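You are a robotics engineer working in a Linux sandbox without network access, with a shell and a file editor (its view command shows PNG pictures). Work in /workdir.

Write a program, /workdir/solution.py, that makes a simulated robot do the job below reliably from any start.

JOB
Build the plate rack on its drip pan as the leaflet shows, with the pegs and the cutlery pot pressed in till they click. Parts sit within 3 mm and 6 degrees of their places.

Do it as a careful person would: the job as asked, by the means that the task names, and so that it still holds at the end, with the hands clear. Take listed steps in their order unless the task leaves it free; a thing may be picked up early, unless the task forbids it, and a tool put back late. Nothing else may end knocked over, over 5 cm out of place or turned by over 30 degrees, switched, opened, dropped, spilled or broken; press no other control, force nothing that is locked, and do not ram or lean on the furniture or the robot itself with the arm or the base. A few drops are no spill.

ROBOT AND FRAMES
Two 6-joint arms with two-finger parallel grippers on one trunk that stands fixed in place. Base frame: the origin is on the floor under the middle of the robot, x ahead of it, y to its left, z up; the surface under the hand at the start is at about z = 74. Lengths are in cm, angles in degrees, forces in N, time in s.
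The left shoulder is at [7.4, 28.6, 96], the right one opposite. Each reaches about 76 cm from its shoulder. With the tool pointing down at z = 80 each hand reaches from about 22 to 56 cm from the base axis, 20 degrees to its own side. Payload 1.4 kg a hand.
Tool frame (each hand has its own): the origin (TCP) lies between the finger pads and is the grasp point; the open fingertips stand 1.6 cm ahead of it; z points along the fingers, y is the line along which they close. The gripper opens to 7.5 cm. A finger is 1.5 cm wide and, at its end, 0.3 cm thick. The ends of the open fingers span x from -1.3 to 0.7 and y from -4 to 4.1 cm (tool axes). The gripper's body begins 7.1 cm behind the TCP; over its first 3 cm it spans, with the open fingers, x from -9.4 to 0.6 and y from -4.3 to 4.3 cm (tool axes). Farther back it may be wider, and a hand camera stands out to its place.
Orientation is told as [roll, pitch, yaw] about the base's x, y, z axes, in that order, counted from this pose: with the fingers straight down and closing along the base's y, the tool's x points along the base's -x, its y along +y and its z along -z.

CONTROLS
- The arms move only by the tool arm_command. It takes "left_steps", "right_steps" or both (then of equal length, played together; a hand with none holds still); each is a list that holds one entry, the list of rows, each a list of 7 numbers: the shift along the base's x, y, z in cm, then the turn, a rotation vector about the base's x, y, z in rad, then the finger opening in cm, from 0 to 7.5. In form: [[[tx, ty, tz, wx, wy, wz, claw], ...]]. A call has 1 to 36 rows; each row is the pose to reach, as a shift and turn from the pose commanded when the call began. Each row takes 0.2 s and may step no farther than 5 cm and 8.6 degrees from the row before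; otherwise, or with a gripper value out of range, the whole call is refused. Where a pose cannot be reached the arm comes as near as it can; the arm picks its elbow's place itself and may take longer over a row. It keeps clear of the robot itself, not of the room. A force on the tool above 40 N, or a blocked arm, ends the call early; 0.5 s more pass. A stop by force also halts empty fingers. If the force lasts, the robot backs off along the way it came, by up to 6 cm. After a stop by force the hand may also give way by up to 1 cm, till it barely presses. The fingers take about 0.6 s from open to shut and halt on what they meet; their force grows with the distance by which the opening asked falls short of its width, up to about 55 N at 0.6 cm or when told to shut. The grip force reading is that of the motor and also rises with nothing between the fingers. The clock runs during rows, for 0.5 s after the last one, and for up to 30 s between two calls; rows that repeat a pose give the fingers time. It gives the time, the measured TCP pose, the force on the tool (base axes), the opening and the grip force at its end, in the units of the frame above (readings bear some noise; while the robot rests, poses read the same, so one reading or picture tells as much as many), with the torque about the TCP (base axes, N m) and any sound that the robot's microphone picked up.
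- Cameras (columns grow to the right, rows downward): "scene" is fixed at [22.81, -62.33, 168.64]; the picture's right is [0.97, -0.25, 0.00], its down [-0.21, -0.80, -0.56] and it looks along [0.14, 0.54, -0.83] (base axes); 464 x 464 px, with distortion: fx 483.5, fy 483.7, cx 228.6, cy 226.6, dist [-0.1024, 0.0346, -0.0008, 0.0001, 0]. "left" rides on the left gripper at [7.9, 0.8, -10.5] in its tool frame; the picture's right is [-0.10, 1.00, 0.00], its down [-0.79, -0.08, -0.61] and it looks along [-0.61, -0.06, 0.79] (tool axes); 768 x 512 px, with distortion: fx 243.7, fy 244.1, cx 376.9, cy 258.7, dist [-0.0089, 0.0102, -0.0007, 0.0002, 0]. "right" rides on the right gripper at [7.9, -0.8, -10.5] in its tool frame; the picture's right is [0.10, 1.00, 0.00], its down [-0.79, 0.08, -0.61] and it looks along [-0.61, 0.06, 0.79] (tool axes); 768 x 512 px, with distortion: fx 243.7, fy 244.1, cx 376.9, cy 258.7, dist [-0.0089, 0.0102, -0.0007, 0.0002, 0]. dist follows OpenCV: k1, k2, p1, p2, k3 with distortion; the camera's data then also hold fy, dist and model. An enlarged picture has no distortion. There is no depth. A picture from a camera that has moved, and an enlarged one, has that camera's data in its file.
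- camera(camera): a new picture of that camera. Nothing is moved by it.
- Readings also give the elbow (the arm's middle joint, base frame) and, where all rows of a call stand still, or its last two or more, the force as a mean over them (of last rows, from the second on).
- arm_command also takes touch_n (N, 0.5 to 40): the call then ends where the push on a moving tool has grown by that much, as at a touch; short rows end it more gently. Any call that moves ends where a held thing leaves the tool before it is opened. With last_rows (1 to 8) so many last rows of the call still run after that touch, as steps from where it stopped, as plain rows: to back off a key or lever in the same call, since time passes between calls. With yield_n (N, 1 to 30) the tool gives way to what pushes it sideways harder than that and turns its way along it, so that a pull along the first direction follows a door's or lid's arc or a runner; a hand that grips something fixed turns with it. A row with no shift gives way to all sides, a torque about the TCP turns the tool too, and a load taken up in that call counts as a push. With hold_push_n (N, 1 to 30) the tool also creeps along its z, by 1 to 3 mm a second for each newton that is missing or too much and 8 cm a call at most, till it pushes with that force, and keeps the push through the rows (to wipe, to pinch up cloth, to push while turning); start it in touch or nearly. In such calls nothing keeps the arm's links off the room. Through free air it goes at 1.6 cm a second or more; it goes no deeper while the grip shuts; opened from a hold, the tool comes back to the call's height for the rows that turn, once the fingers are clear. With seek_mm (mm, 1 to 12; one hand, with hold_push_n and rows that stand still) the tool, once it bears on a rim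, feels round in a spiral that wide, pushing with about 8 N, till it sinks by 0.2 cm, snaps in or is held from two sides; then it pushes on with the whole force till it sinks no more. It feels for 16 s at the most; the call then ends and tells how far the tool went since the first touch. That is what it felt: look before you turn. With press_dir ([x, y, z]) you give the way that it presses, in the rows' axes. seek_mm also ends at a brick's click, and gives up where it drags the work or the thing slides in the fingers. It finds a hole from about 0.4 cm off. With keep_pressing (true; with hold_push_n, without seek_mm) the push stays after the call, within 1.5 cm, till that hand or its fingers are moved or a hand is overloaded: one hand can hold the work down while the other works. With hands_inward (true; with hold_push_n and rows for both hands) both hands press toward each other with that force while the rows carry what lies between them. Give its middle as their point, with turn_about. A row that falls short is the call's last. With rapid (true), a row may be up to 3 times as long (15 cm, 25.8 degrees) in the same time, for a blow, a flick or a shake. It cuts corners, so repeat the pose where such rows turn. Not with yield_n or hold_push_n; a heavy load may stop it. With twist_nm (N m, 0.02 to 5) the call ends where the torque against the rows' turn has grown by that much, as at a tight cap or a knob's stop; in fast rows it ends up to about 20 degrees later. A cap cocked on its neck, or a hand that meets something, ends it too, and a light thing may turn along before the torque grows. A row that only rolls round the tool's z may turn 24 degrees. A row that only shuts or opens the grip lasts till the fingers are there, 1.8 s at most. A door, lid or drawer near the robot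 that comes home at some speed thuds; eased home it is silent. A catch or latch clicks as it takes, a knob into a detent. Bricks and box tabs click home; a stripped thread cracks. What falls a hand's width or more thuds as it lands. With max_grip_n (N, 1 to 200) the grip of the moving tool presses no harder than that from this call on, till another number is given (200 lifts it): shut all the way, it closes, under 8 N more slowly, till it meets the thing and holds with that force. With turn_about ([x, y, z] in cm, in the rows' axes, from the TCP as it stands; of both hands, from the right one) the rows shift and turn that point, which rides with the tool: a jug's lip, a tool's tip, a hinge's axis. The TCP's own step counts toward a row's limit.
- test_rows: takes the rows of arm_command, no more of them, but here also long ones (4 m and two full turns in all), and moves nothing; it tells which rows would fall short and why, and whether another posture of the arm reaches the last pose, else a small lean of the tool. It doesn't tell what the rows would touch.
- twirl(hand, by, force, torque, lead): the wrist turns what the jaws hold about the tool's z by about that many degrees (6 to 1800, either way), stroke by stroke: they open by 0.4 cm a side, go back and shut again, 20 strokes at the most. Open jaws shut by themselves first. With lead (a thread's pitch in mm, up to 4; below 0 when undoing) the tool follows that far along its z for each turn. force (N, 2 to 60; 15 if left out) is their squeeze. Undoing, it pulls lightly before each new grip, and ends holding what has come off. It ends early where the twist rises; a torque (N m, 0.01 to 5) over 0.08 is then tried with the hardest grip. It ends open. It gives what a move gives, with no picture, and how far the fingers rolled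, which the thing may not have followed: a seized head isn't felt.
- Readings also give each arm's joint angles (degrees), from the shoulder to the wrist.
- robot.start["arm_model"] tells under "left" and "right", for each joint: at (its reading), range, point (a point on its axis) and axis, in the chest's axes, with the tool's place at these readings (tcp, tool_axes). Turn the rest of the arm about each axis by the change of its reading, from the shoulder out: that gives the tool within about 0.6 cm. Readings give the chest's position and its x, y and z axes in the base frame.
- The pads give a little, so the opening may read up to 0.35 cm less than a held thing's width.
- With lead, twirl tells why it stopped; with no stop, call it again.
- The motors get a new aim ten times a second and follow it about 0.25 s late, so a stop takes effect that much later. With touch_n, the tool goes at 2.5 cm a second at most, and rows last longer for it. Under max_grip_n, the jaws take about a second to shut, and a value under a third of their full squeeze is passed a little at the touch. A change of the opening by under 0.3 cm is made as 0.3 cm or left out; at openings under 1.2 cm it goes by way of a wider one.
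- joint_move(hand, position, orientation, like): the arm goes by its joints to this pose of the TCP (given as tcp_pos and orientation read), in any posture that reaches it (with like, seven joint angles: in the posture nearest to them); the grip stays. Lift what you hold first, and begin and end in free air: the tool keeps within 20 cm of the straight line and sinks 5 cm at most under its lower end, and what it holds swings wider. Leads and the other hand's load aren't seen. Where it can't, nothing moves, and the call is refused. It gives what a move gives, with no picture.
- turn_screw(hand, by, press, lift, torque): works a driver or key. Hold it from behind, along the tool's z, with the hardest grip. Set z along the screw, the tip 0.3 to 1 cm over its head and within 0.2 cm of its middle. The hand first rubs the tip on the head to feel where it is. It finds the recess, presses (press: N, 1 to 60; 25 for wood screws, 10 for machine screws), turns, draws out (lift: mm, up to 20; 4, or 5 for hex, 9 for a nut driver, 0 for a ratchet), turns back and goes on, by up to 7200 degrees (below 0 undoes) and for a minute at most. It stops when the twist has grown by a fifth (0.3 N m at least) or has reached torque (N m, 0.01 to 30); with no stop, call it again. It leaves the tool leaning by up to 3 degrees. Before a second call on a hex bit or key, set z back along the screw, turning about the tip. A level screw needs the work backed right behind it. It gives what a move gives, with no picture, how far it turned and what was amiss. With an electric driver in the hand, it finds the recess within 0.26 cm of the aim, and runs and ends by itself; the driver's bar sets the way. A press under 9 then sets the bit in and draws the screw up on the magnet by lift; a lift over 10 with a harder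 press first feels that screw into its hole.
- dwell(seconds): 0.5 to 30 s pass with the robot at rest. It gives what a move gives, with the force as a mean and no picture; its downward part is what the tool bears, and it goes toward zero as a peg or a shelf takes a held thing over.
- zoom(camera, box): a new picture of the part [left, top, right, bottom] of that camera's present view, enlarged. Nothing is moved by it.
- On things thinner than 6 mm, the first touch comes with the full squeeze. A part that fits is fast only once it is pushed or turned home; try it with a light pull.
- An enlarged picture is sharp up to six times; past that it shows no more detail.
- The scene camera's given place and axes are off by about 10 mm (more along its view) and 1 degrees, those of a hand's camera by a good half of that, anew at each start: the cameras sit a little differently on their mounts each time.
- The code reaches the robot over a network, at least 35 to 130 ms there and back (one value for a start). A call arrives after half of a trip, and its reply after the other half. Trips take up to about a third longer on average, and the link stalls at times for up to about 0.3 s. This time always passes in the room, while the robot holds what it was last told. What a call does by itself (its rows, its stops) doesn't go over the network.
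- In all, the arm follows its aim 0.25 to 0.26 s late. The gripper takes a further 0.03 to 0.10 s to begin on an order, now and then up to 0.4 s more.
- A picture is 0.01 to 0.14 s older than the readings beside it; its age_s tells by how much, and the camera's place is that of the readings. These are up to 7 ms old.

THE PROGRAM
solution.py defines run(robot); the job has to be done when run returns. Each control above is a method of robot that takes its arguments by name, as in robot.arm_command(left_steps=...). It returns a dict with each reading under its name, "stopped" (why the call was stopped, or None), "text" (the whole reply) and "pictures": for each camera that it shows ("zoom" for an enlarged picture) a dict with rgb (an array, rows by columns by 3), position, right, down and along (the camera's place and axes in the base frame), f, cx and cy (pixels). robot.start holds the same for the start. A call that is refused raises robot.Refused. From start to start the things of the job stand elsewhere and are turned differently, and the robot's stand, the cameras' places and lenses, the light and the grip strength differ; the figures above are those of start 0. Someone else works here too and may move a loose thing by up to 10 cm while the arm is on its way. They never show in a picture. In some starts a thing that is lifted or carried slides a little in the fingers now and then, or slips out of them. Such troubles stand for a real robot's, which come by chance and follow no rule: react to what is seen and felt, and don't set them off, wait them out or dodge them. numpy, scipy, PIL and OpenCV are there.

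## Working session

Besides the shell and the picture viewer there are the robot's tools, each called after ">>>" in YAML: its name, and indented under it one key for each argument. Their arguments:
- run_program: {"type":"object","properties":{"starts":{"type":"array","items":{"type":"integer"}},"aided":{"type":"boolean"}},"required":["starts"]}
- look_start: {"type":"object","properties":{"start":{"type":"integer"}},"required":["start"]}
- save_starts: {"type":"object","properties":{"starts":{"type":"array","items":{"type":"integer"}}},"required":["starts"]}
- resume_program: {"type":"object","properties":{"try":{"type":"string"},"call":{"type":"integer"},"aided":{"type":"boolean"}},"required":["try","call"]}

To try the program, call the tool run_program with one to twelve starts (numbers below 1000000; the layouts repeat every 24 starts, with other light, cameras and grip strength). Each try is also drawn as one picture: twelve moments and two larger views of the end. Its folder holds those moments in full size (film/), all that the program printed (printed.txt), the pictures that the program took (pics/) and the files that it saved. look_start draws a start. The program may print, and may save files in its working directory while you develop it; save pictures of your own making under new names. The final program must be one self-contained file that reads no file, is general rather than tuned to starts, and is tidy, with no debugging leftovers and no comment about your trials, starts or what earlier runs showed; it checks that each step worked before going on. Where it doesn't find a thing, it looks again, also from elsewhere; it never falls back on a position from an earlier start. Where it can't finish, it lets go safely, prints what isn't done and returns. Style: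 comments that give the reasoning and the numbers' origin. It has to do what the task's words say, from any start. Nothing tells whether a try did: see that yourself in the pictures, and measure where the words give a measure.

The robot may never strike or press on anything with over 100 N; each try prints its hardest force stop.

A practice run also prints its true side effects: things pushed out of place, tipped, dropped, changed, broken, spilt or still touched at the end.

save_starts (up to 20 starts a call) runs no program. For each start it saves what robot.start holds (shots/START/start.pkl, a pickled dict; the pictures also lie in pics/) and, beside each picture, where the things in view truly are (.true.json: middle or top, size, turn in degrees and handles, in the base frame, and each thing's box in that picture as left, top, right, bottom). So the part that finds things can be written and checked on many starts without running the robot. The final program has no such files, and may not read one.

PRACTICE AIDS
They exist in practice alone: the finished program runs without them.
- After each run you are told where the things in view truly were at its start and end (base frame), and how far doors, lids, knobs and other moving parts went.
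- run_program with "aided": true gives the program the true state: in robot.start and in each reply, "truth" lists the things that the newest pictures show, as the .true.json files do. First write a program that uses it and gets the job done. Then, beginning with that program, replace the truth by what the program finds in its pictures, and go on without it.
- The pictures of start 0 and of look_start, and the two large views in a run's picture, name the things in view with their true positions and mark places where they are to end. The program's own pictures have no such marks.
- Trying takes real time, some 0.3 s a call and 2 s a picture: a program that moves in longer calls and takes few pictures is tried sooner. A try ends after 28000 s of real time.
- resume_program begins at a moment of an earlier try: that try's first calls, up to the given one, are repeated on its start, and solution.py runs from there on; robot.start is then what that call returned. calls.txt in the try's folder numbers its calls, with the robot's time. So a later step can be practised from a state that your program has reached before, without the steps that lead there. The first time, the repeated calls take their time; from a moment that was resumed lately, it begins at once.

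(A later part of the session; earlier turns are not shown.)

>>> run_program:
  starts: [112,113,114,115,116,117,118,119,120,121,122,123]

```text
start 112: the program ran to its end; ended at 1201 s after 807 calls; force stops 0; side effects: none; picture: runs/027_start112/film.png
truly, at the start (base frame, cm): drip pan middle [45.7, 0.5, 74.7], turned -85.0 degrees; rack foot middle [42.1, 22.2, 76.6], turned -89.0 degrees; rack foot middle [42.0, 27.4, 76.6], turned -89.0 degrees; plain rail middle [46.0, 32.8, 75.7], turned 1.0 degrees; plain rail middle [45.9, 38.4, 75.7], turned 1.0 degrees; green rail middle [43.9, 53.7, 74.9], turned -25.0 degrees; long peg middle [57.5, -22.0, 80.7], turned -90.0 degrees; long peg middle [57.5, -28.0, 80.7], turned -90.0 degrees; long peg middle [57.5, -34.0, 80.7], turned -90.0 degrees; long peg middle [57.5, -40.0, 80.7], turned -90.0 degrees; long peg middle [51.3, -22.0, 80.7], turned -90.0 degrees; long peg middle [51.3, -28.0, 80.7], turned -90.0 degrees; long peg middle [51.3, -34.0, 80.7], turned -90.0 degrees; long peg middle [51.3, -40.0, 80.7], turned -90.0 degrees; short peg middle [45.0, -22.0, 78.7], turned -90.0 degrees; short peg middle [45.0, -28.0, 78.7], turned -90.0 degrees
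truly, at the end (base frame, cm): drip pan middle [45.7, 0.5, 74.7], turned -85.0 degrees; rack foot middle [46.8, -11.4, 76.2], turned -85.0 degrees; rack foot middle [44.8, 12.5, 76.2], turned -85.0 degrees; plain rail middle [52.5, 1.1, 77.5], turned -85.0 degrees; plain rail middle [45.8, 0.6, 77.5], turned -85.0 degrees; green rail middle [39.0, -0.1, 77.5], turned -85.0 degrees; long peg middle [52.3, 3.5, 83.0], turned -66.0 degrees; long peg middle [46.0, -1.9, 83.0], turned -66.0 degrees; long peg middle [45.6, 3.1, 83.0], turned -49.0 degrees; long peg middle [46.5, -6.9, 83.0], turned -45.0 degrees; long peg middle [52.7, -1.5, 83.1], turned -66.0 degrees; long peg middle [45.2, 8.1, 83.0], turned -44.0 degrees; long peg middle [53.2, -6.4, 83.0], turned -67.0 degrees; long peg middle [51.9, 8.5, 83.0], turned -35.0 degrees; short peg middle [39.2, -2.5, 81.0], turned -57.0 degrees; short peg middle [38.8, 2.4, 81.0], turned -45.0 degrees
middle rail: the left arm stopped: forced drop in row 3
middle rail: the left arm stopped: forced drop in row 3
long peg in hole 2 of the middle rail: the right arm stopped: forced drop in row 6
The rack is built.
end 807 calls 1201 s 60 min

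start 113: the program ran to its end; ended at 804 s after 481 calls; force stops 3, the hardest at 42 N; side effects: none; picture: runs/027_start113/film.png
truly, at the start (base frame, cm): drip pan middle [41.7, 6.1, 74.7], turned -93.0 degrees; rack foot middle [23.4, 0.4, 75.8], turned 173.0 degrees; rack foot middle [33.8, 32.2, 76.6], turned -89.0 degrees; plain rail middle [40.4, 37.2, 75.7], turned 3.0 degrees; plain rail middle [37.7, 43.3, 75.7], turned 1.0 degrees; green rail middle [35.7, 55.1, 75.3], turned 16.0 degrees; long peg middle [54.2, -17.9, 80.7], turned -92.0 degrees; long peg middle [54.0, -23.9, 80.7], turned -92.0 degrees; long peg middle [53.8, -29.9, 80.7], turned -92.0 degrees; long peg middle [53.6, -35.9, 80.7], turned -92.0 degrees; long peg middle [48.0, -17.7, 80.7], turned -92.0 degrees; long peg middle [47.8, -23.7, 80.7], turned -92.0 degrees; long peg middle [47.6, -29.7, 80.7], turned -92.0 degrees; long peg middle [47.4, -35.6, 80.7], turned -92.0 degrees; short peg middle [41.7, -17.4, 78.7], turned -92.0 degrees; short peg middle [41.5, -23.4, 78.7], turned -92.0 degrees
truly, at the end (base frame, cm): drip pan middle [41.7, 6.1, 74.7], turned -93.0 degrees; rack foot middle [42.3, 18.1, 76.2], turned -92.0 degrees; rack foot middle [41.2, -5.8, 76.2], turned -92.0 degrees; plain rail middle [48.4, 26.1, 75.7], turned -27.0 degrees; plain rail middle [48.6, 5.9, 77.5], turned -93.0 degrees; green rail middle [35.8, 55.1, 75.3], turned 16.0 degrees; long peg middle [54.2, -17.9, 80.7], turned -92.0 degrees; long peg middle [54.0, -23.9, 80.7], turned -92.0 degrees; long peg middle [53.8, -29.9, 80.7], turned -92.0 degrees; long peg middle [53.6, -35.9, 80.7], turned -92.0 degrees; long peg middle [48.0, -17.7, 80.7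], turned -92.0 degrees; long peg middle [47.8, -23.7, 80.7], turned -92.0 degrees; long peg middle [47.6, -29.7, 80.7], turned -92.0 degrees; long peg middle [47.4, -35.6, 80.7], turned -92.0 degrees; short peg middle [41.7, -17.4, 78.7], turned -92.0 degrees; short peg middle [41.5, -23.4, 78.7], turned -92.0 degrees
left foot: the left arm stopped: stopped in row 6 (left hand): the force on the tool passed its limit at 42 N (the readings are from after the stop); the commanded pose is now the measured one
right foot: the foot did not show where expected
back rail: the left arm stopped: forced drop in row 7
back rail: the left arm stopped: forced drop in row 4
back rail: the left arm stopped: stopped in row 2 (left hand): the force on the tool passed its limit at 41 N (the readings are from after the stop); the commanded pose is now the measured one
back rail: the plain rail did not show where expected
middle rail: the plain rail did not show where expected
middle rail: the plain rail did not show where expected
middle rail: the plain rail lies otherwise than it seemed
middle rail: the plain rail did not show where expected
middle rail: the left arm stopped: stopped in row 3 (left hand): the force on the tool passed its limit at 40 N (the readings are from after the stop); the commanded pose is now the measured one
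middle rail: the plain rail did not show where expected
middle rail: the plain rail did not show where expected
Not done: middle rail, front rail, long peg in hole 1 of the back rail, long peg in hole 2 of the back rail, long peg in hole 3 of the back rail, long peg in hole 4 of the back rail, long peg in hole 1 of the middle rail, long peg in hole 2 of the middle rail, long peg in hole 3 of the middle rail, long peg in hole 4 of the middle rail, short peg in hole 1 of the front rail, short peg in hole 2 of the front rail, short peg in hole 3 of the front rail, pot in hole 4 of the front rail
end 481 calls 804 s 40 min

start 114: the program ran to its end; ended at 1400 s after 881 calls; force stops 0; side effects: none; picture: runs/027_start114/film.png
truly, at the start (base frame, cm): drip pan middle [45.2, 15.7, 74.7], turned 0.0 degrees; rack foot middle [35.5, 41.6, 76.6], turned 104.0 degrees; rack foot middle [56.4, 41.9, 76.6], turned 93.0 degrees; plain rail middle [46.4, 48.0, 75.7], turned -1.0 degrees; plain rail middle [46.5, 53.6, 75.7], turned -1.0 degrees; green rail middle [41.7, 64.0, 75.5], turned 23.0 degrees; long peg middle [58.9, -8.6, 80.7], turned -98.0 degrees; long peg middle [58.0, -14.6, 80.7], turned -98.0 degrees; long peg middle [57.2, -20.5, 80.7], turned -98.0 degrees; long peg middle [56.3, -26.4, 80.7], turned -98.0 degrees; long peg middle [52.8, -7.7, 80.7], turned -98.0 degrees; long peg middle [51.9, -13.7, 80.7], turned -98.0 degrees; long peg middle [51.0, -19.6, 80.7], turned -98.0 degrees; long peg middle [50.1, -25.5, 80.7], turned -98.0 degrees; short peg middle [46.5, -6.8, 78.7], turned -98.0 degrees; short peg middle [45.7, -12.7, 78.7], turned -98.0 degrees
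truly, at the end (base frame, cm): drip pan middle [45.2, 15.7, 74.7], turned 0.0 degrees; rack foot middle [33.3, 15.8, 76.2], turned 0.0 degrees; rack foot middle [57.3, 15.8, 76.2], turned 0.0 degrees; plain rail middle [45.3, 22.5, 77.5], turned 0.0 degrees; plain rail middle [45.3, 15.7, 77.5], turned 0.0 degrees; green rail middle [45.3, 9.0, 77.5], turned 0.0 degrees; long peg middle [52.8, 15.7, 83.1], turned -60.0 degrees; long peg middle [47.8, 15.7, 83.0], turned -69.0 degrees; long peg middle [37.8, 22.6, 83.0], turned -49.0 degrees; long peg middle [42.8, 22.5, 83.0], turned -52.0 degrees; long peg middle [52.8, 22.5, 83.1], turned -70.0 degrees; long peg middle [47.8, 22.5, 83.0], turned -81.0 degrees; long peg middle [42.8, 15.7, 83.0], turned -59.0 degrees; long peg middle [37.8, 15.8, 83.0], turned -40.0 degrees; short peg middle [47.8, 9.0, 81.0], turned -55.0 degrees; short peg middle [42.8, 9.0, 81.0], turned -80.0 degrees
front rail: the left arm stopped: forced drop in row 7
front rail: the left arm stopped: forced drop in row 6
long peg in hole 3 of the back rail: the left arm stopped: forced drop in row 1
long peg in hole 3 of the back rail: the long peg did not show where expected
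long peg in hole 3 of the back rail: the long peg lies otherwise than it seemed
long peg in hole 3 of the back rail: the left arm stopped: stopped in row 4 (left hand): the held thing left the tool; the commanded pose is now the measured one
long peg in hole 3 of the back rail: the long peg lies otherwise than it seemed
The rack is built.
end 881 calls 1400 s 66 min

start 115: the program ran to its end; ended at 1357 s after 868 calls; force stops 2, the hardest at 40 N; side effects: none; picture: runs/027_start115/film.png
truly, at the start (base frame, cm): drip pan middle [34.6, 12.4, 74.7], turned -91.0 degrees; rack foot middle [31.0, 32.2, 76.6], turned -90.0 degrees; rack foot middle [31.0, 37.4, 76.6], turned -90.0 degrees; plain rail middle [35.0, 42.8, 75.7], turned 0.0 degrees; plain rail middle [35.0, 48.4, 75.7], turned 0.0 degrees; green rail middle [42.6, 63.5, 74.9], turned 24.0 degrees; long peg middle [47.4, -10.8, 80.7], turned -88.0 degrees; long peg middle [47.5, -16.8, 80.7], turned -88.0 degrees; long peg middle [47.7, -22.8, 80.7], turned -88.0 degrees; long peg middle [47.9, -28.7, 80.7], turned -88.0 degrees; long peg middle [41.2, -10.9, 80.7], turned -88.0 degrees; long peg middle [41.3, -16.9, 80.7], turned -88.0 degrees; long peg middle [41.5, -22.9, 80.7], turned -88.0 degrees; long peg middle [41.7, -28.9, 80.7], turned -88.0 degrees; short peg middle [34.9, -11.1, 78.7], turned -88.0 degrees; short peg middle [35.0, -17.1, 78.7], turned -88.0 degrees
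truly, at the end (base frame, cm): drip pan middle [34.7, 12.4, 74.7], turned -91.0 degrees; rack foot middle [34.8, 24.5, 76.2], turned -91.0 degrees; rack foot middle [34.6, 0.4, 76.2], turned -90.0 degrees; plain rail middle [41.5, 12.4, 77.5], turned -91.0 degrees; plain rail middle [34.7, 12.5, 77.5], turned -91.0 degrees; green rail middle [27.9, 12.5, 77.5], turned -90.0 degrees; long peg middle [34.8, 20.0, 83.0], turned -50.0 degrees; long peg middle [34.7, 10.0, 83.0], turned -80.0 degrees; long peg middle [44.9, -23.0, 80.6], turned -88.0 degrees; long peg middle [41.5, 14.9, 83.0], turned -41.0 degrees; long peg middle [41.5, 19.9, 83.0], turned -51.0 degrees; long peg middle [34.8, 15.0, 83.0], turned -50.0 degrees; long peg middle [41.4, 4.9, 83.0], turned -61.0 degrees; long peg middle [41.4, 9.9, 83.0], turned -39.0 degrees; short peg middle [34.9, -11.1, 78.7], turned -88.0 degrees; short peg middle [35.0, -17.1, 78.7], turned -88.0 degrees
long peg in hole 3 of the middle rail: the right arm stopped: forced drop in row 4
long peg in hole 4 of the middle rail: no hand can bring a long peg to its place
long peg in hole 4 of the middle rail: the left arm stopped: stopped in row 1 (left hand): the force on the tool passed its limit at 40 N (the readings are from after the stop); the commanded pose is now the measured one
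long peg in hole 4 of the middle rail: no hand can bring a long peg to its place
long peg in hole 4 of the middle rail: the long peg did not show where expected
long peg in hole 4 of the middle rail: the left arm stopped: stopped in row 1 (left hand): the force on the tool passed its limit at 40 N (the readings are from after the stop); the commanded pose is now the measured one
long peg in hole 4 of the middle rail: the long peg did not show where expected
long peg in hole 4 of the middle rail: the long peg did not show where expected
Not done: long peg in hole 4 of the middle rail, short peg in hole 1 of the front rail, short peg in hole 2 of the front rail, short peg in hole 3 of the front rail, pot in hole 4 of the front rail
end 868 calls 1357 s 63 min

start 116: the program ran to its end; ended at 1475 s after 957 calls; force stops 0; side effects: none; picture: runs/027_start116/film.png
truly, at the start (base frame, cm): drip pan middle [42.2, 9.8, 74.7], turned -91.0 degrees; rack foot middle [36.0, 32.2, 76.6], turned -90.0 degrees; rack foot middle [36.0, 37.4, 76.6], turned -90.0 degrees; plain rail middle [40.0, 42.8, 75.7], turned 0.0 degrees; plain rail middle [40.0, 48.4, 75.7], turned 0.0 degrees; green rail middle [42.8, 63.8, 74.9], turned -8.0 degrees; long peg middle [52.5, -12.0, 80.7], turned -90.0 degrees; long peg middle [52.5, -18.0, 80.7], turned -90.0 degrees; long peg middle [52.5, -24.0, 80.7], turned -90.0 degrees; long peg middle [52.5, -30.0, 80.7], turned -90.0 degrees; long peg middle [46.3, -12.0, 80.7], turned -90.0 degrees; long peg middle [46.3, -18.0, 80.7], turned -90.0 degrees; long peg middle [46.3, -24.0, 80.7], turned -90.0 degrees; long peg middle [46.3, -30.0, 80.7], turned -90.0 degrees; short peg middle [40.0, -12.0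, 78.7], turned -90.0 degrees; short peg middle [40.0, -18.0, 78.7], turned -90.0 degrees
truly, at the end (base frame, cm): drip pan middle [42.2, 9.8, 74.7], turned -91.0 degrees; rack foot middle [42.3, 21.8, 76.2], turned -91.0 degrees; rack foot middle [42.0, -2.2, 76.2], turned -91.0 degrees; plain rail middle [42.1, 9.8, 77.5], turned -91.0 degrees; plain rail middle [48.9, 9.8, 77.5], turned -91.0 degrees; green rail middle [35.4, 9.9, 77.5], turned -91.0 degrees; long peg middle [49.0, 12.3, 83.0], turned -58.0 degrees; long peg middle [42.1, 12.3, 83.0], turned -52.0 degrees; long peg middle [42.2, 17.3, 83.0], turned -51.0 degrees; long peg middle [48.9, 7.3, 83.0], turned -51.0 degrees; long peg middle [49.0, 17.3, 83.1], turned -62.0 degrees; long peg middle [42.0, 2.3, 83.0], turned -80.0 degrees; long peg middle [42.0, 7.3, 83.0], turned -51.0 degrees; long peg middle [48.8, 2.2, 83.1], turned -60.0 degrees; short peg middle [39.1, 5.8, 75.2], turned -5.0 degrees; short peg middle [35.5, 17.5, 81.0], turned -47.0 degrees
back rail: the left arm stopped: forced drop in row 2
short peg in hole 1 of the front rail: the left arm stopped: forced drop in row 3
short peg in hole 3 of the front rail: no hand can bring a short peg to its place
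short peg in hole 3 of the front rail: no hand can bring a short peg to its place
short peg in hole 3 of the front rail: no hand can bring a short peg to its place
short peg in hole 3 of the front rail: no hand can bring a short peg to its place
short peg in hole 3 of the front rail: no hand can bring a short peg to its place
short peg in hole 3 of the front rail: no hand can bring a short peg to its place
short peg in hole 3 of the front rail: no hand can bring a short peg to its place
Not done: short peg in hole 3 of the front rail, pot in hole 4 of the front rail
end 957 calls 1475 s 67 min

start 117: the program ran to its end; ended at 2185 s after 1439 calls; force stops 0; side effects: none; picture: runs/027_start117/film.png
truly, at the start (base frame, cm): drip pan middle [49.5, 16.4, 74.7], turned -89.0 degrees; rack foot middle [41.2, 37.2, 76.6], turned -92.0 degrees; rack foot middle [41.3, 42.4, 76.6], turned -92.0 degrees; plain rail middle [45.5, 47.7, 75.7], turned -2.0 degrees; plain rail middle [45.7, 53.3, 75.7], turned -2.0 degrees; green rail middle [49.2, 65.0, 75.4], turned -157.0 degrees; long peg middle [59.4, -7.4, 80.7], turned -94.0 degrees; long peg middle [58.9, -13.4, 80.7], turned -94.0 degrees; long peg middle [58.5, -19.4, 80.7], turned -94.0 degrees; long peg middle [58.1, -25.4, 80.7], turned -94.0 degrees; long peg middle [53.2, -7.0, 80.7], turned -94.0 degrees; long peg middle [52.7, -13.0, 80.7], turned -94.0 degrees; long peg middle [52.3, -19.0, 80.7], turned -94.0 degrees; long peg middle [51.9, -24.9, 80.7], turned -94.0 degrees; short peg middle [46.9, -6.5, 78.7], turned -94.0 degrees; short peg middle [46.5, -12.5, 78.7], turned -94.0 degrees
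truly, at the end (base frame, cm): drip pan middle [49.6, 15.9, 74.7], turned -89.0 degrees; rack foot middle [49.4, 27.9, 76.2], turned -89.0 degrees; rack foot middle [49.8, 3.8, 76.2], turned -89.0 degrees; plain rail middle [56.4, 16.0, 77.5], turned -89.0 degrees; plain rail middle [50.6, 15.9, 77.5], turned -85.0 degrees; green rail middle [42.8, 15.7, 77.5], turned -89.0 degrees; long peg middle [56.4, 13.5, 83.0], turned -79.0 degrees; long peg middle [54.4, 12.1, 75.1], turned 3.0 degrees; long peg middle [50.3, 18.4, 83.0], turned -54.0 degrees; long peg middle [56.5, 8.5, 83.0], turned -61.0 degrees; long peg middle [56.3, 23.5, 83.0], turned -70.0 degrees; long peg middle [56.4, 18.5, 83.1], turned -57.0 degrees; long peg middle [49.9, 23.4, 83.1], turned -51.0 degrees; long peg middle [50.8, 13.4, 83.1], turned -37.0 degrees; short peg middle [42.6, 23.2, 81.0], turned -56.0 degrees; short peg middle [45.6, 11.7, 75.2], turned 173.0 degrees
right foot: the left arm stopped: forced drop in row 5
right foot: the right foot is not seated
long peg in hole 3 of the middle rail: the plain rail did not show where expected
short peg in hole 2 of the front rail: the left arm stopped: forced drop in row 8
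short peg in hole 3 of the front rail: no hand can bring a short peg to its place
short peg in hole 3 of the front rail: no hand can bring a short peg to its place
short peg in hole 3 of the front rail: no hand can bring a short peg to its place
short peg in hole 3 of the front rail: the short peg did not show where expected
short peg in hole 3 of the front rail: no hand can bring a short peg to its place
short peg in hole 3 of the front rail: no hand can bring a short peg to its place
short peg in hole 3 of the front rail: no hand can bring a short peg to its place
Not done: short peg in hole 3 of the front rail, pot in hole 4 of the front rail
end 1439 calls 2185 s 93 min

start 118: the program ran to its end; ended at 1319 s after 900 calls; force stops 0; side effects: none; picture: runs/027_start118/film.png
truly, at the start (base frame, cm): drip pan middle [34.2, -1.6, 74.7], turned -176.0 degrees; rack foot middle [28.5, 18.3, 76.3], turned 57.0 degrees; rack foot middle [29.0, 29.6, 76.6], turned -95.0 degrees; plain rail middle [33.4, 34.7, 75.7], turned -5.0 degrees; plain rail middle [33.9, 40.2, 75.7], turned -5.0 degrees; green rail middle [28.7, 49.9, 75.5], turned -23.0 degrees; long peg middle [47.5, -22.0, 80.7], turned -90.0 degrees; long peg middle [47.5, -28.0, 80.7], turned -90.0 degrees; long peg middle [47.5, -34.0, 80.7], turned -90.0 degrees; long peg middle [47.5, -40.0, 80.7], turned -90.0 degrees; long peg middle [41.3, -22.0, 80.7], turned -90.0 degrees; long peg middle [41.3, -28.0, 80.7], turned -90.0 degrees; long peg middle [41.3, -34.0, 80.7], turned -90.0 degrees; long peg middle [41.3, -40.0, 80.7], turned -90.0 degrees; short peg middle [35.0, -22.0, 78.7], turned -90.0 degrees; short peg middle [35.0, -28.0, 78.7], turned -90.0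 degrees
truly, at the end (base frame, cm): drip pan middle [34.2, -1.6, 74.7], turned -176.0 degrees; rack foot middle [46.2, -0.9, 76.2], turned -176.0 degrees; rack foot middle [22.3, -2.4, 76.2], turned -176.0 degrees; plain rail middle [33.8, 5.2, 77.5], turned 4.0 degrees; plain rail middle [34.2, -1.6, 77.5], turned 4.0 degrees; green rail middle [34.7, -8.4, 77.5], turned 4.0 degrees; long peg middle [26.4, 4.7, 83.0], turned -37.0 degrees; long peg middle [36.7, -1.4, 83.0], turned -26.0 degrees; long peg middle [31.8, -1.8, 83.1], turned -15.0 degrees; long peg middle [26.8, -2.1, 83.0], turned -15.0 degrees; long peg middle [41.3, 5.7, 83.0], turned -58.0 degrees; long peg middle [36.3, 5.3, 83.1], turned -27.0 degrees; long peg middle [31.3, 5.0, 83.0], turned -16.0 degrees; long peg middle [41.7, -1.1, 83.0], turned -37.0 degrees; short peg middle [32.2, -8.5, 81.0], turned -67.0 degrees; short peg middle [27.2, -8.9, 81.0], turned -66.0 degrees
left foot: the left arm stopped: stopped in row 7 (left hand): the held thing left the tool; the commanded pose is now the measured one
right foot: no hand can bring a foot to its place
right foot: the right arm fell short
right foot: the right arm stopped: stopped in row 7 (right hand): the held thing left the tool; the commanded pose is now the measured one
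right foot: no hand can bring a foot to its place
pot in hole 4 of the front rail: the right arm stopped: stopped in row 6 (right hand): the held thing left the tool; the commanded pose is now the measured one
The rack is built.
end 900 calls 1319 s 64 min

start 119: the program ran to its end; ended at 1199 s after 807 calls; force stops 0; side effects: none; picture: runs/027_start119/film.png
truly, at the start (base frame, cm): drip pan middle [39.1, 8.5, 74.7], turned 0.0 degrees; rack foot middle [50.5, 30.6, 76.6], turned 48.0 degrees; rack foot middle [44.5, 64.2, 75.8], turned 96.0 degrees; plain rail middle [40.0, 42.8, 75.7], turned 0.0 degrees; plain rail middle [40.0, 48.4, 75.7], turned 0.0 degrees; green rail middle [40.0, 54.0, 75.7], turned 0.0 degrees; long peg middle [54.5, -14.3, 80.7], turned -95.0 degrees; long peg middle [53.9, -20.2, 80.7], turned -95.0 degrees; long peg middle [53.4, -26.2, 80.7], turned -95.0 degrees; long peg middle [52.9, -32.2, 80.7], turned -95.0 degrees; long peg middle [48.3, -13.7, 80.7], turned -95.0 degrees; long peg middle [47.8, -19.7, 80.7], turned -95.0 degrees; long peg middle [47.2, -25.7, 80.7], turned -95.0 degrees; long peg middle [46.7, -31.6, 80.7], turned -95.0 degrees; short peg middle [42.0, -13.1, 78.7], turned -95.0 degrees; short peg middle [41.5, -19.1, 78.7], turned -95.0 degrees
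truly, at the end (base frame, cm): drip pan middle [39.1, 8.5, 74.7], turned 0.0 degrees; rack foot middle [27.2, 8.5, 76.2], turned 0.0 degrees; rack foot middle [51.2, 8.4, 76.2], turned 0.0 degrees; plain rail middle [39.2, 15.2, 77.5], turned 0.0 degrees; plain rail middle [39.2, 8.4, 77.5], turned 0.0 degrees; green rail middle [39.2, 1.7, 77.5], turned 0.0 degrees; long peg middle [36.7, 8.4, 83.0], turned -59.0 degrees; long peg middle [31.7, 8.4, 83.0], turned -41.0 degrees; long peg middle [46.7, 8.4, 83.0], turned -60.0 degrees; long peg middle [36.7, 15.2, 83.0], turned -40.0 degrees; long peg middle [46.7, 15.2, 83.0], turned -67.0 degrees; long peg middle [41.7, 8.4, 83.0], turned -70.0 degrees; long peg middle [41.7, 15.2, 83.0], turned -50.0 degrees; long peg middle [31.7, 15.2, 83.0], turned -30.0 degrees; short peg middle [31.8, 1.7, 81.0], turned -80.0 degrees; short peg middle [41.8, 1.7, 81.0], turned -68.0 degrees
short peg in hole 2 of the front rail: the right arm stopped: forced drop in row 3
short peg in hole 2 of the front rail: the right arm stopped: forced drop in row 7
pot in hole 4 of the front rail: the right arm stopped: forced drop in row 5
pot in hole 4 of the front rail: no hand can bring a pot to its place
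pot in hole 4 of the front rail: no hand can bring a pot to its place
pot in hole 4 of the front rail: no hand can bring a pot to its place
pot in hole 4 of the front rail: no hand can bring a pot to its place
pot in hole 4 of the front rail: no hand can bring a pot to its place
pot in hole 4 of the front rail: no hand can bring a pot to its place
Not done: pot in hole 4 of the front rail
end 807 calls 1199 s 62 min

start 120: the program ran to its end; ended at 1395 s after 846 calls; force stops 0; side effects: none; picture: runs/027_start120/film.png
truly, at the start (base frame, cm): drip pan middle [32.4, 5.2, 74.7], turned 178.0 degrees; rack foot middle [31.0, 22.2, 76.6], turned -90.0 degrees; rack foot middle [31.0, 27.4, 76.6], turned -90.0 degrees; plain rail middle [35.0, 32.8, 75.7], turned 0.0 degrees; plain rail middle [35.0, 38.4, 75.7], turned 0.0 degrees; green rail middle [36.8, 51.5, 75.4], turned -152.0 degrees; long peg middle [47.5, -22.0, 80.7], turned -90.0 degrees; long peg middle [47.5, -28.0, 80.7], turned -90.0 degrees; long peg middle [47.5, -34.0, 80.7], turned -90.0 degrees; long peg middle [47.5, -40.0, 80.7], turned -90.0 degrees; long peg middle [41.3, -22.0, 80.7], turned -90.0 degrees; long peg middle [41.3, -28.0, 80.7], turned -90.0 degrees; long peg middle [41.3, -34.0, 80.7], turned -90.0 degrees; long peg middle [41.3, -40.0, 80.7], turned -90.0 degrees; short peg middle [35.0, -22.0, 78.7], turned -90.0 degrees; short peg middle [35.0, -28.0, 78.7], turned -90.0 degrees
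truly, at the end (base frame, cm): drip pan middle [32.4, 5.2, 74.7], turned 178.0 degrees; rack foot middle [44.5, 4.9, 76.2], turned 178.0 degrees; rack foot middle [20.5, 5.5, 76.2], turned 178.0 degrees; plain rail middle [32.8, 12.1, 77.5], turned -1.0 degrees; plain rail middle [32.6, 5.3, 77.5], turned -1.0 degrees; green rail middle [32.4, -1.6, 77.5], turned -1.0 degrees; long peg middle [35.1, 5.2, 83.0], turned -42.0 degrees; long peg middle [35.2, 12.0, 83.0], turned -31.0 degrees; long peg middle [30.1, 5.3, 83.0], turned -21.0 degrees; long peg middle [25.0, 5.4, 83.1], turned -21.0 degrees; long peg middle [40.2, 11.9, 83.0], turned -52.0 degrees; long peg middle [30.3, 12.1, 83.0], turned -32.0 degrees; long peg middle [25.3, 12.2, 83.0], turned 86.0 degrees; long peg middle [40.1, 5.1, 83.0], turned -34.0 degrees; short peg middle [24.9, -1.4, 81.0], turned -62.0 degrees; short peg middle [29.9, -1.5, 81.0], turned -51.0 degrees
right foot: the left arm stopped: stopped in row 9 (left hand): the held thing left the tool; the commanded pose is now the measured one
front rail: the left arm stopped: forced drop in row 1
long peg in hole 1 of the back rail: the right arm stopped: forced drop in row 5
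short peg in hole 3 of the front rail: the right arm stopped: forced drop in row 6
short peg in hole 3 of the front rail: the right arm stopped: stopped in row 6 (right hand): the held thing left the tool; the commanded pose is now the measured one
The rack is built.
end 846 calls 1394 s 64 min

start 121: the program ran to its end; ended at 1987 s after 1280 calls; force stops 0; side effects: none; picture: runs/027_start121/film.png
truly, at the start (base frame, cm): drip pan middle [36.7, 11.6, 74.7], turned -90.0 degrees; rack foot middle [38.1, 32.8, 76.6], turned -89.0 degrees; rack foot middle [38.0, 38.0, 76.6], turned -89.0 degrees; plain rail middle [41.8, 43.5, 75.7], turned 1.0 degrees; plain rail middle [41.7, 49.1, 75.7], turned 1.0 degrees; green rail middle [43.5, 59.8, 75.4], turned 16.0 degrees; long peg middle [53.5, -10.2, 80.7], turned -89.0 degrees; long peg middle [53.6, -16.2, 80.7], turned -89.0 degrees; long peg middle [53.8, -22.2, 80.7], turned -89.0 degrees; long peg middle [53.9, -28.2, 80.7], turned -89.0 degrees; long peg middle [47.3, -10.4, 80.7], turned -89.0 degrees; long peg middle [47.5, -16.4, 80.7], turned -89.0 degrees; long peg middle [47.6, -22.4, 80.7], turned -89.0 degrees; long peg middle [47.7, -28.4, 80.7], turned -89.0 degrees; short peg middle [41.0, -10.5, 78.7], turned -89.0 degrees; short peg middle [41.2, -16.5, 78.7], turned -89.0 degrees
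truly, at the end (base frame, cm): drip pan middle [36.7, 11.6, 74.7], turned -90.0 degrees; rack foot middle [36.7, 23.7, 76.2], turned -90.0 degrees; rack foot middle [36.8, -0.3, 76.2], turned -90.0 degrees; plain rail middle [36.8, 11.7, 77.5], turned -90.0 degrees; plain rail middle [43.6, 11.7, 77.5], turned -90.0 degrees; green rail middle [30.0, 11.6, 77.5], turned -90.0 degrees; long peg middle [45.3, -0.5, 79.2], turned -86.0 degrees; long peg middle [36.8, 19.2, 83.0], turned -61.0 degrees; long peg middle [36.8, 9.2, 83.0], turned -50.0 degrees; long peg middle [43.6, 14.2, 83.0], turned -40.0 degrees; long peg middle [43.5, 19.2, 83.0], turned -62.0 degrees; long peg middle [36.8, 14.2, 83.0], turned -50.0 degrees; long peg middle [43.6, 4.2, 83.0], turned -62.0 degrees; long peg middle [43.6, 9.2, 83.0], turned -49.0 degrees; short peg middle [41.0, -10.5, 78.7], turned -89.0 degrees; short peg middle [41.2, -16.5, 78.7], turned -89.0 degrees
left foot: the left foot is not seated
back rail: the left arm stopped: forced drop in row 2
middle rail: the left arm stopped: forced drop in row 1
long peg in hole 1 of the middle rail: the right arm stopped: forced drop in row 4
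long peg in hole 4 of the middle rail: no hand can bring a long peg to its place
long peg in hole 4 of the middle rail: the long peg did not show where expected
long peg in hole 4 of the middle rail: the long peg did not show where expected
long peg in hole 4 of the middle rail: the long peg did not show where expected
long peg in hole 4 of the middle rail: the long peg did not show where expected
long peg in hole 4 of the middle rail: no hand can bring a long peg to its place
long peg in hole 4 of the middle rail: the long peg did not show where expected
Not done: long peg in hole 4 of the middle rail, short peg in hole 1 of the front rail, short peg in hole 2 of the front rail, short peg in hole 3 of the front rail, pot in hole 4 of the front rail
end 1280 calls 1987 s 77 min

start 122: the program ran to its end; ended at 1257 s after 831 calls; force stops 0; side effects: rack cup on the floor; picture: runs/027_start122/film.png
truly, at the start (base frame, cm): drip pan middle [45.2, 10.6, 74.7], turned -90.0 degrees; rack foot middle [30.8, 31.1, 76.6], turned 92.0 degrees; rack foot middle [35.1, 36.4, 76.6], turned -87.0 degrees; plain rail middle [44.0, 42.1, 75.7], turned 1.0 degrees; plain rail middle [44.4, 49.5, 75.7], turned 172.0 degrees; green rail middle [37.6, 63.9, 74.9], turned -23.0 degrees; long peg middle [53.7, -14.8, 80.7], turned -94.0 degrees; long peg middle [53.3, -20.8, 80.7], turned -94.0 degrees; long peg middle [52.9, -26.8, 80.7], turned -94.0 degrees; long peg middle [52.4, -32.8, 80.7], turned -94.0 degrees; long peg middle [47.5, -14.4, 80.7], turned -94.0 degrees; long peg middle [47.1, -20.4, 80.7], turned -94.0 degrees; long peg middle [46.7, -26.4, 80.7], turned -94.0 degrees; long peg middle [46.2, -32.4, 80.7], turned -94.0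 degrees; short peg middle [41.2, -14.0, 78.7], turned -94.0 degrees; short peg middle [40.8, -19.9, 78.7], turned -94.0 degrees
truly, at the end (base frame, cm): drip pan middle [45.2, 10.6, 74.7], turned -90.0 degrees; rack foot middle [45.3, 22.6, 76.2], turned 90.0 degrees; rack foot middle [45.3, -1.4, 76.2], turned -90.0 degrees; plain rail middle [52.1, 10.6, 77.5], turned -90.0 degrees; plain rail middle [45.3, 10.7, 77.5], turned 90.0 degrees; green rail middle [38.5, 10.7, 77.5], turned -90.0 degrees; long peg middle [45.3, 18.1, 83.0], turned -59.0 degrees; long peg middle [52.1, 8.1, 83.0], turned -69.0 degrees; long peg middle [52.1, 13.1, 83.0], turned -51.0 degrees; long peg middle [52.1, 3.1, 83.0], turned -159.0 degrees; long peg middle [52.1, 18.1, 83.0], turned -60.0 degrees; long peg middle [45.3, 13.2, 83.0], turned -59.0 degrees; long peg middle [45.3, 8.2, 83.0], turned -50.0 degrees; long peg middle [45.3, 3.2, 83.0], turned -50.0 degrees; short peg middle [38.5, 18.2, 81.0], turned -63.0 degrees; short peg middle [38.5, 13.1, 81.0], turned -49.0 degrees
front rail: the left arm stopped: forced drop in row 8
long peg in hole 4 of the back rail: the right arm stopped: forced drop in row 7
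pot in hole 4 of the front rail: the right arm stopped: forced drop in row 5
pot in hole 4 of the front rail: no hand can bring a pot to its place
pot in hole 4 of the front rail: no hand can bring a pot to its place
pot in hole 4 of the front rail: no hand can bring a pot to its place
pot in hole 4 of the front rail: no hand can bring a pot to its place
pot in hole 4 of the front rail: no hand can bring a pot to its place
pot in hole 4 of the front rail: no hand can bring a pot to its place
Not done: pot in hole 4 of the front rail
end 831 calls 1257 s 61 min

start 123: the program ran to its end; ended at 1330 s after 876 calls; force stops 0; side effects: none; picture: runs/027_start123/film.png
truly, at the start (base frame, cm): drip pan middle [44.7, 2.4, 74.7], turned -170.0 degrees; rack foot middle [39.2, 23.3, 76.3], turned 83.0 degrees; rack foot middle [40.4, 32.6, 76.6], turned -90.0 degrees; plain rail middle [44.4, 38.0, 75.7], turned 0.0 degrees; plain rail middle [44.4, 43.6, 75.7], turned 0.0 degrees; green rail middle [57.3, 58.1, 74.9], turned 167.0 degrees; long peg middle [57.5, -17.0, 80.7], turned -90.0 degrees; long peg middle [57.5, -23.0, 80.7], turned -90.0 degrees; long peg middle [57.5, -29.0, 80.7], turned -90.0 degrees; long peg middle [57.5, -35.0, 80.7], turned -90.0 degrees; long peg middle [51.3, -17.0, 80.7], turned -90.0 degrees; long peg middle [51.3, -23.0, 80.7], turned -90.0 degrees; long peg middle [51.3, -29.0, 80.7], turned -90.0 degrees; long peg middle [51.3, -35.0, 80.7], turned -90.0 degrees; short peg middle [45.0, -17.0, 78.7], turned -90.0 degrees; short peg middle [45.0, -23.0, 78.7], turned -90.0 degrees
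truly, at the end (base frame, cm): drip pan middle [44.7, 2.4, 74.7], turned -170.0 degrees; rack foot middle [56.6, 4.4, 76.2], turned 10.0 degrees; rack foot middle [33.0, 0.2, 76.2], turned -170.0 degrees; plain rail middle [43.6, 9.0, 77.5], turned 10.0 degrees; plain rail middle [44.9, 2.3, 77.5], turned 10.0 degrees; green rail middle [46.0, -4.3, 77.5], turned 10.0 degrees; long peg middle [37.5, 1.0, 83.1], turned -60.0 degrees; long peg middle [42.4, 1.8, 83.0], turned -60.0 degrees; long peg middle [47.3, 2.7, 83.0], turned 134.0 degrees; long peg middle [51.0, 10.3, 83.0], turned -19.0 degrees; long peg middle [36.2, 7.7, 83.0], turned -50.0 degrees; long peg middle [52.3, 3.6, 83.0], turned -172.0 degrees; long peg middle [41.1, 8.6, 83.0], turned -50.0 degrees; long peg middle [46.1, 9.4, 83.0], turned -39.0 degrees; short peg middle [38.6, -5.6, 81.0], turned -70.0 degrees; short peg middle [43.5, -4.8, 81.0], turned -70.0 degrees
long peg in hole 4 of the back rail: the right arm stopped: forced drop in row 5
long peg in hole 4 of the middle rail: the right arm stopped: forced drop in row 7
pot in hole 4 of the front rail: the right arm stopped: forced drop in row 4
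The rack is built.
end 876 calls 1330 s 67 min
```

```bash
cd /workdir; sed -n 1,140p runs/027_start113/log.txt | cut -c1-210 | grep -v "^  \[[0-9]*\] look .*$" | head -70; echo; sed -n 40,75p runs/027_start113/log.txt | cut -c1-200
```

```text
[0] t0 survey
   survey -> ..  
  find pan True [42.1  6.5 74. ]z[0. 0. 1.] yaw 88 cpu 10
  find stand True [ 42.1 -26.   74. ]z[0. 0. 1.] yaw -92 cpu 15
  find green rail True [35.5 55.3 74.6]z[0.01 0.05 1.  ] yaw 17 cpu 10
  find plain rail True [37.7 43.5 74.9]z[ 0. -0.  1.] yaw 1 cpu 10
  find plain rail True [40.5 37.4 74.8]z[-0.    0.02  1.  ] yaw 3 cpu 11
  find foot True [23.8  0.6 74. ]z[-0.  0.  1.] yaw 84 cpu 10
  find foot True [34.  32.4 74.7]z[ 0.   -0.01  1.  ] yaw 1 cpu 18
  find pot True [ 48.5 -45.6  76.9]z[-0.89  0.45 -0.01] yaw -28 cpu 3
  find stand True [ 41.3 -25.6  74. ]z[ 0. -0.  1.] yaw -91 cpu 13
  find pan True [41.2  7.  74. ]z[0. 0. 1.] yaw 88 cpu 8
  find green rail True [34.6 55.7 74.6]z[0.01 0.05 1.  ] yaw 17 cpu 9
  find plain rail True [39.5 37.9 74.9]z[ 0.01 -0.01  1.  ] yaw 3 cpu 10
  find plain rail True [36.8 43.9 74.9]z[0. 0. 1.] yaw 1 cpu 12
  find foot True [23.  1. 74.]z[-0. -0.  1.] yaw 84 cpu 13
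  find foot True [33.1 32.8 74.7]z[ 0.   -0.01  1.  ] yaw 1 cpu 16
  find pot True [ 47.7 -45.2  76.9]z[-0.89  0.45 -0.01] yaw -28 cpu 4
[41] t51 secure_pot
[41] t51 fetch left foot
[41] t51 choose left foot
   choose -> (left foot [0.  0.  2.2]z[ 0.17  0.   -0.98])  
[41] t51 pick left foot [0.  0.  2.2]z[ 0.17  0.   -0.98]
  [44] steer [-0.95  0.33 -0.01] -> [0.03 0.01 0.  ] F [ 1.2  1.5 -0.1] play 0.14
  [45] STOP/SOUND stopped in row 6 (left hand): the force on the tool passed its limit at 42 N (the readings are from after the stop); the commanded pose is now the measured one []
[45] t88 recover the left arm stopped: stopped in row 6 (left hand): the force on the tool passed its limit at 42 N (the readings are from after the stop); the commanded pose is now the measured one
[46] t90 fetch left foot
[46] t90 choose left foot
   choose -> (left foot [0.  0.  2.2]z[-0.17  0.   -0.98])  
[46] t90 pick left foot [0.  0.  2.2]z[-0.17  0.   -0.98]
  [51] steer [-0.11  0.11 -0.1 ] -> [-0.05 -0.   -0.11] F [-0.3 -1.9 -0.4] play -0.14
   pick -> None inhand [ 0.03  0.03 -0.23  0.66  0.13 -0.17] w 2.34 
   fetch -> foot  
[54] t101 fit left foot foot
  [59] steer [-0.22  0.03  0.17] -> [ 0.03 -0.04  0.07] F [-2.6  0.7 -0.1] play -0.14
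   line_up -> None [[0.05, 0.0, 1.07], [0.05, 0.07, 1.1]] tilt 0.2 F [-2.6  0.7 -0.1] 
  [61] steer* [0.05 0.03 1.03] -> [0.02 0.04 0.14] F [-0.1  0.   0.7] play 0.02
  [62] steer* [0.02 0.04 0.47] -> [-0.01  0.05  0.29] F [1.3 0.3 2.6] play 0.04
  [63] steer* [-0.01  0.05  0.62] -> [-0.03  0.06  0.48] F [-0.4 -0.4 10.6] play 0.05
   lower -> True [[0.03, 0.04, 0.03], [0.03, 0.12, -0.01]] tilt 0.2 F [-0.4 -0.4 10.6] 
  [65] steer* [0. 0. 0.] -> [ 0.04 -0.    0.1 ] F [-0.7 -0.9  3.5] play -0.01
   accept -> None [[0.04, -0.01, -0.01], [0.05, 0.07, -0.02]] tilt 0.1 F  
   fit -> None [[0.04, -0.01, -0.01], [0.05, 0.07, -0.02]] tilt 0.1 F  
[68] t118 fetch right foot
[68] t118 choose right foot
   choose -> (left foot [0.  0.  2.2]z[ 0.17  0.   -0.98])  
[68] t118 pick left foot [0.  0.  2.2]z[ 0.17  0.   -0.98]
[71] t122 recover the foot did not show where expected
[71] t122 lose foot
[72] t124 survey
   survey -> ..  cpu 6
  find foot True [40.2 31.  74.6]z[ 0.   -0.01  1.  ] yaw 1 cpu 15
[107] t172 fetch right foot
[107] t172 choose right foot
   choose -> (left foot [0.  0.  2.2]z[ 0.17 -0.   -0.98])  
[107] t172 pick left foot [0.  0.  2.2]z[ 0.17 -0.   -0.98]
  [113] steer [-0.18  0.   -0.08] -> [ 0.03  0.02 -0.03] F [-2.2 -0.7  1.2] play -0.04
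   pick -> None inhand [-0.    0.01 -0.11  0.41  0.4  -0.02] w 2.34 
   fetch -> foot  
[116] t198 fit right foot foot
  [121] steer [ 0.03 -0.04  0.39] -> [-0.09  0.09 -0.31] F [-3.4  2.5 -1.4] play -0.10
  [123] steer [-0.14  0.1  -0.36] -> [ 0.09 -0.08 -0.06] F [ 2.7 -2.9 -2.1] play -0.14
   line_up -> None [[0.02, 0.01, 0.97], [0.02, -0.02, 0.91]] tilt 0.8 F [ 2.7 -2.9 -2.1] 
  [125] steer* [ 0.03 -0.03  0.89] -> [-0.01  0.06  0.04] F [ 4.8 -4.7 -0.5] play -0.14
  [126] steer* [-0.01  0.06  0.37] -> [-0.07  0.05  0.25] F [ 3.8 -4.3  4.3] play 0.06
  [127] steer* [-0.07  0.05  0.58] -> [-0.06  0.08  0.48] F [-5.5  5.5  5.9] play 0.12
   lower -> True [[-0.0, 0.01, 0.04], [0.0, 0.09, -0.0]] tilt 0.2 F [-5.5  5.5  5.9] 
  [129] steer* [0. 0. 0.] -> [-0.01 -0.02  0.13] F [ 4.5 -4.2  1.6] play -0.04
   accept -> None [[-0.03, -0.02, 0.03], [-0.03, 0.08, -0.01]] tilt 0.3 F  
   fit -> None [[-0.03, -0.02, 0.03], [-0.03, 0.08, -0.01]] tilt 0.3 F  

[41] t51 fetch left foot
[41] t51 choose left foot
   choose -> (left foot [0.  0.  2.2]z[ 0.17  0.   -0.98])  
[41] t51 pick left foot [0.  0.  2.2]z[ 0.17  0.   -0.98]
  [43] look l pa+66/79:0.07 st+82/82:0.00 gr+79/86:0.08 pl+68/84:0.03 pl+80/83:0.01 fo+50/35:0.85
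  [44] steer [-0.95  0.33 -0.01] -> [0.03 0.01 0.  ] F [ 1.2  1.5 -0.1] play 0.14
  [45] STOP/SOUND stopped in row 6 (left hand): the force on the tool passed its limit at 42 N (the readings are from after the stop); the commanded pose is now the measured one []
[45] t88 recover the left arm stopped: stopped in row 6 (left hand): the force on the tool passed its limit at 42 N (the readings are from after the stop); the commanded pose is now the measured one
[46] t90 fetch left foot
[46] t90 choose left foot
   choose -> (left foot [0.  0.  2.2]z[-0.17  0.   -0.98])  
[46] t90 pick left foot [0.  0.  2.2]z[-0.17  0.   -0.98]
  [48] look l pa+75/86:0.18 st+68/61:0.07 fo+76/67:0.01 po+76/76:0.08
  [50] look l pa+74/87:0.19 st+70/65:0.05 fo+76/68:0.04
  [51] steer [-0.11  0.11 -0.1 ] -> [-0.05 -0.   -0.11] F [-0.3 -1.9 -0.4] play -0.14
  [54] look l pa+77/86:0.13 st+68/60:0.04 po+79/79:0.02 fo*+73/65:0.12
   pick -> None inhand [ 0.03  0.03 -0.23  0.66  0.13 -0.17] w 2.34 
   fetch -> foot  
[54] t101 fit left foot foot
  [56] look l pa+75/81:0.12 st+80/68:0.05 pl+83/84:0.10 pl+89/89:0.04 fo-32/16:0.12 fo*+76/72:0.02
  [58] look l pa+68/74:0.07 st+84/84:0.07 pl+85/80:0.09 fo-26/31:0.20 fo*+75/73:0.02
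  [59] steer [-0.22  0.03  0.17] -> [ 0.03 -0.04  0.07] F [-2.6  0.7 -0.1] play -0.14
  [60] look l pa+71/75:0.12 st+85/85:0.04 pl+86/81:0.04 fo-24/18:0.13 fo*+75/72:0.01
   line_up -> None [[0.05, 0.0, 1.07], [0.05, 0.07, 1.1]] tilt 0.2 F [-2.6  0.7 -0.1] 
  [61] steer* [0.05 0.03 1.03] -> [0.02 0.04 0.14] F [-0.1  0.   0.7] play 0.02
  [62] steer* [0.02 0.04 0.47] -> [-0.01  0.05  0.29] F [1.3 0.3 2.6] play 0.04
  [63] steer* [-0.01  0.05  0.62] -> [-0.03  0.06  0.48] F [-0.4 -0.4 10.6] play 0.05
  [64] look l pa+68/74:0.20 st+79/79:0.09 pl+85/80:0.06 fo-31/65:0.20 fo*+76/71:0.01
   lower -> True [[0.03, 0.04, 0.03], [0.03, 0.12, -0.01]] tilt 0.2 F [-0.4 -0.4 10.6] 
  [65] steer* [0. 0. 0.] -> [ 0.04 -0.    0.1 ] F [-0.7 -0.9  3.5] play -0.01
  [68] look l pa+63/75:0.06 st+76/64:0.04 pl+83/84:0.08 pl+84/71:0.03 fo+74/71:0.16 fo-30/16:0.13
   accept -> None [[0.04, -0.01, -0.01], [0.05, 0.07, -0.02]] tilt 0.1 F  
   fit -> None [[0.04, -0.01, -0.01], [0.05, 0.07, -0.02]] tilt 0.1 F  
[68] t118 fetch right foot
[68] t118 choose right foot
   choose -> (left foot [0.  0.  2.2]z[ 0.17  0.   -0.98])  
```

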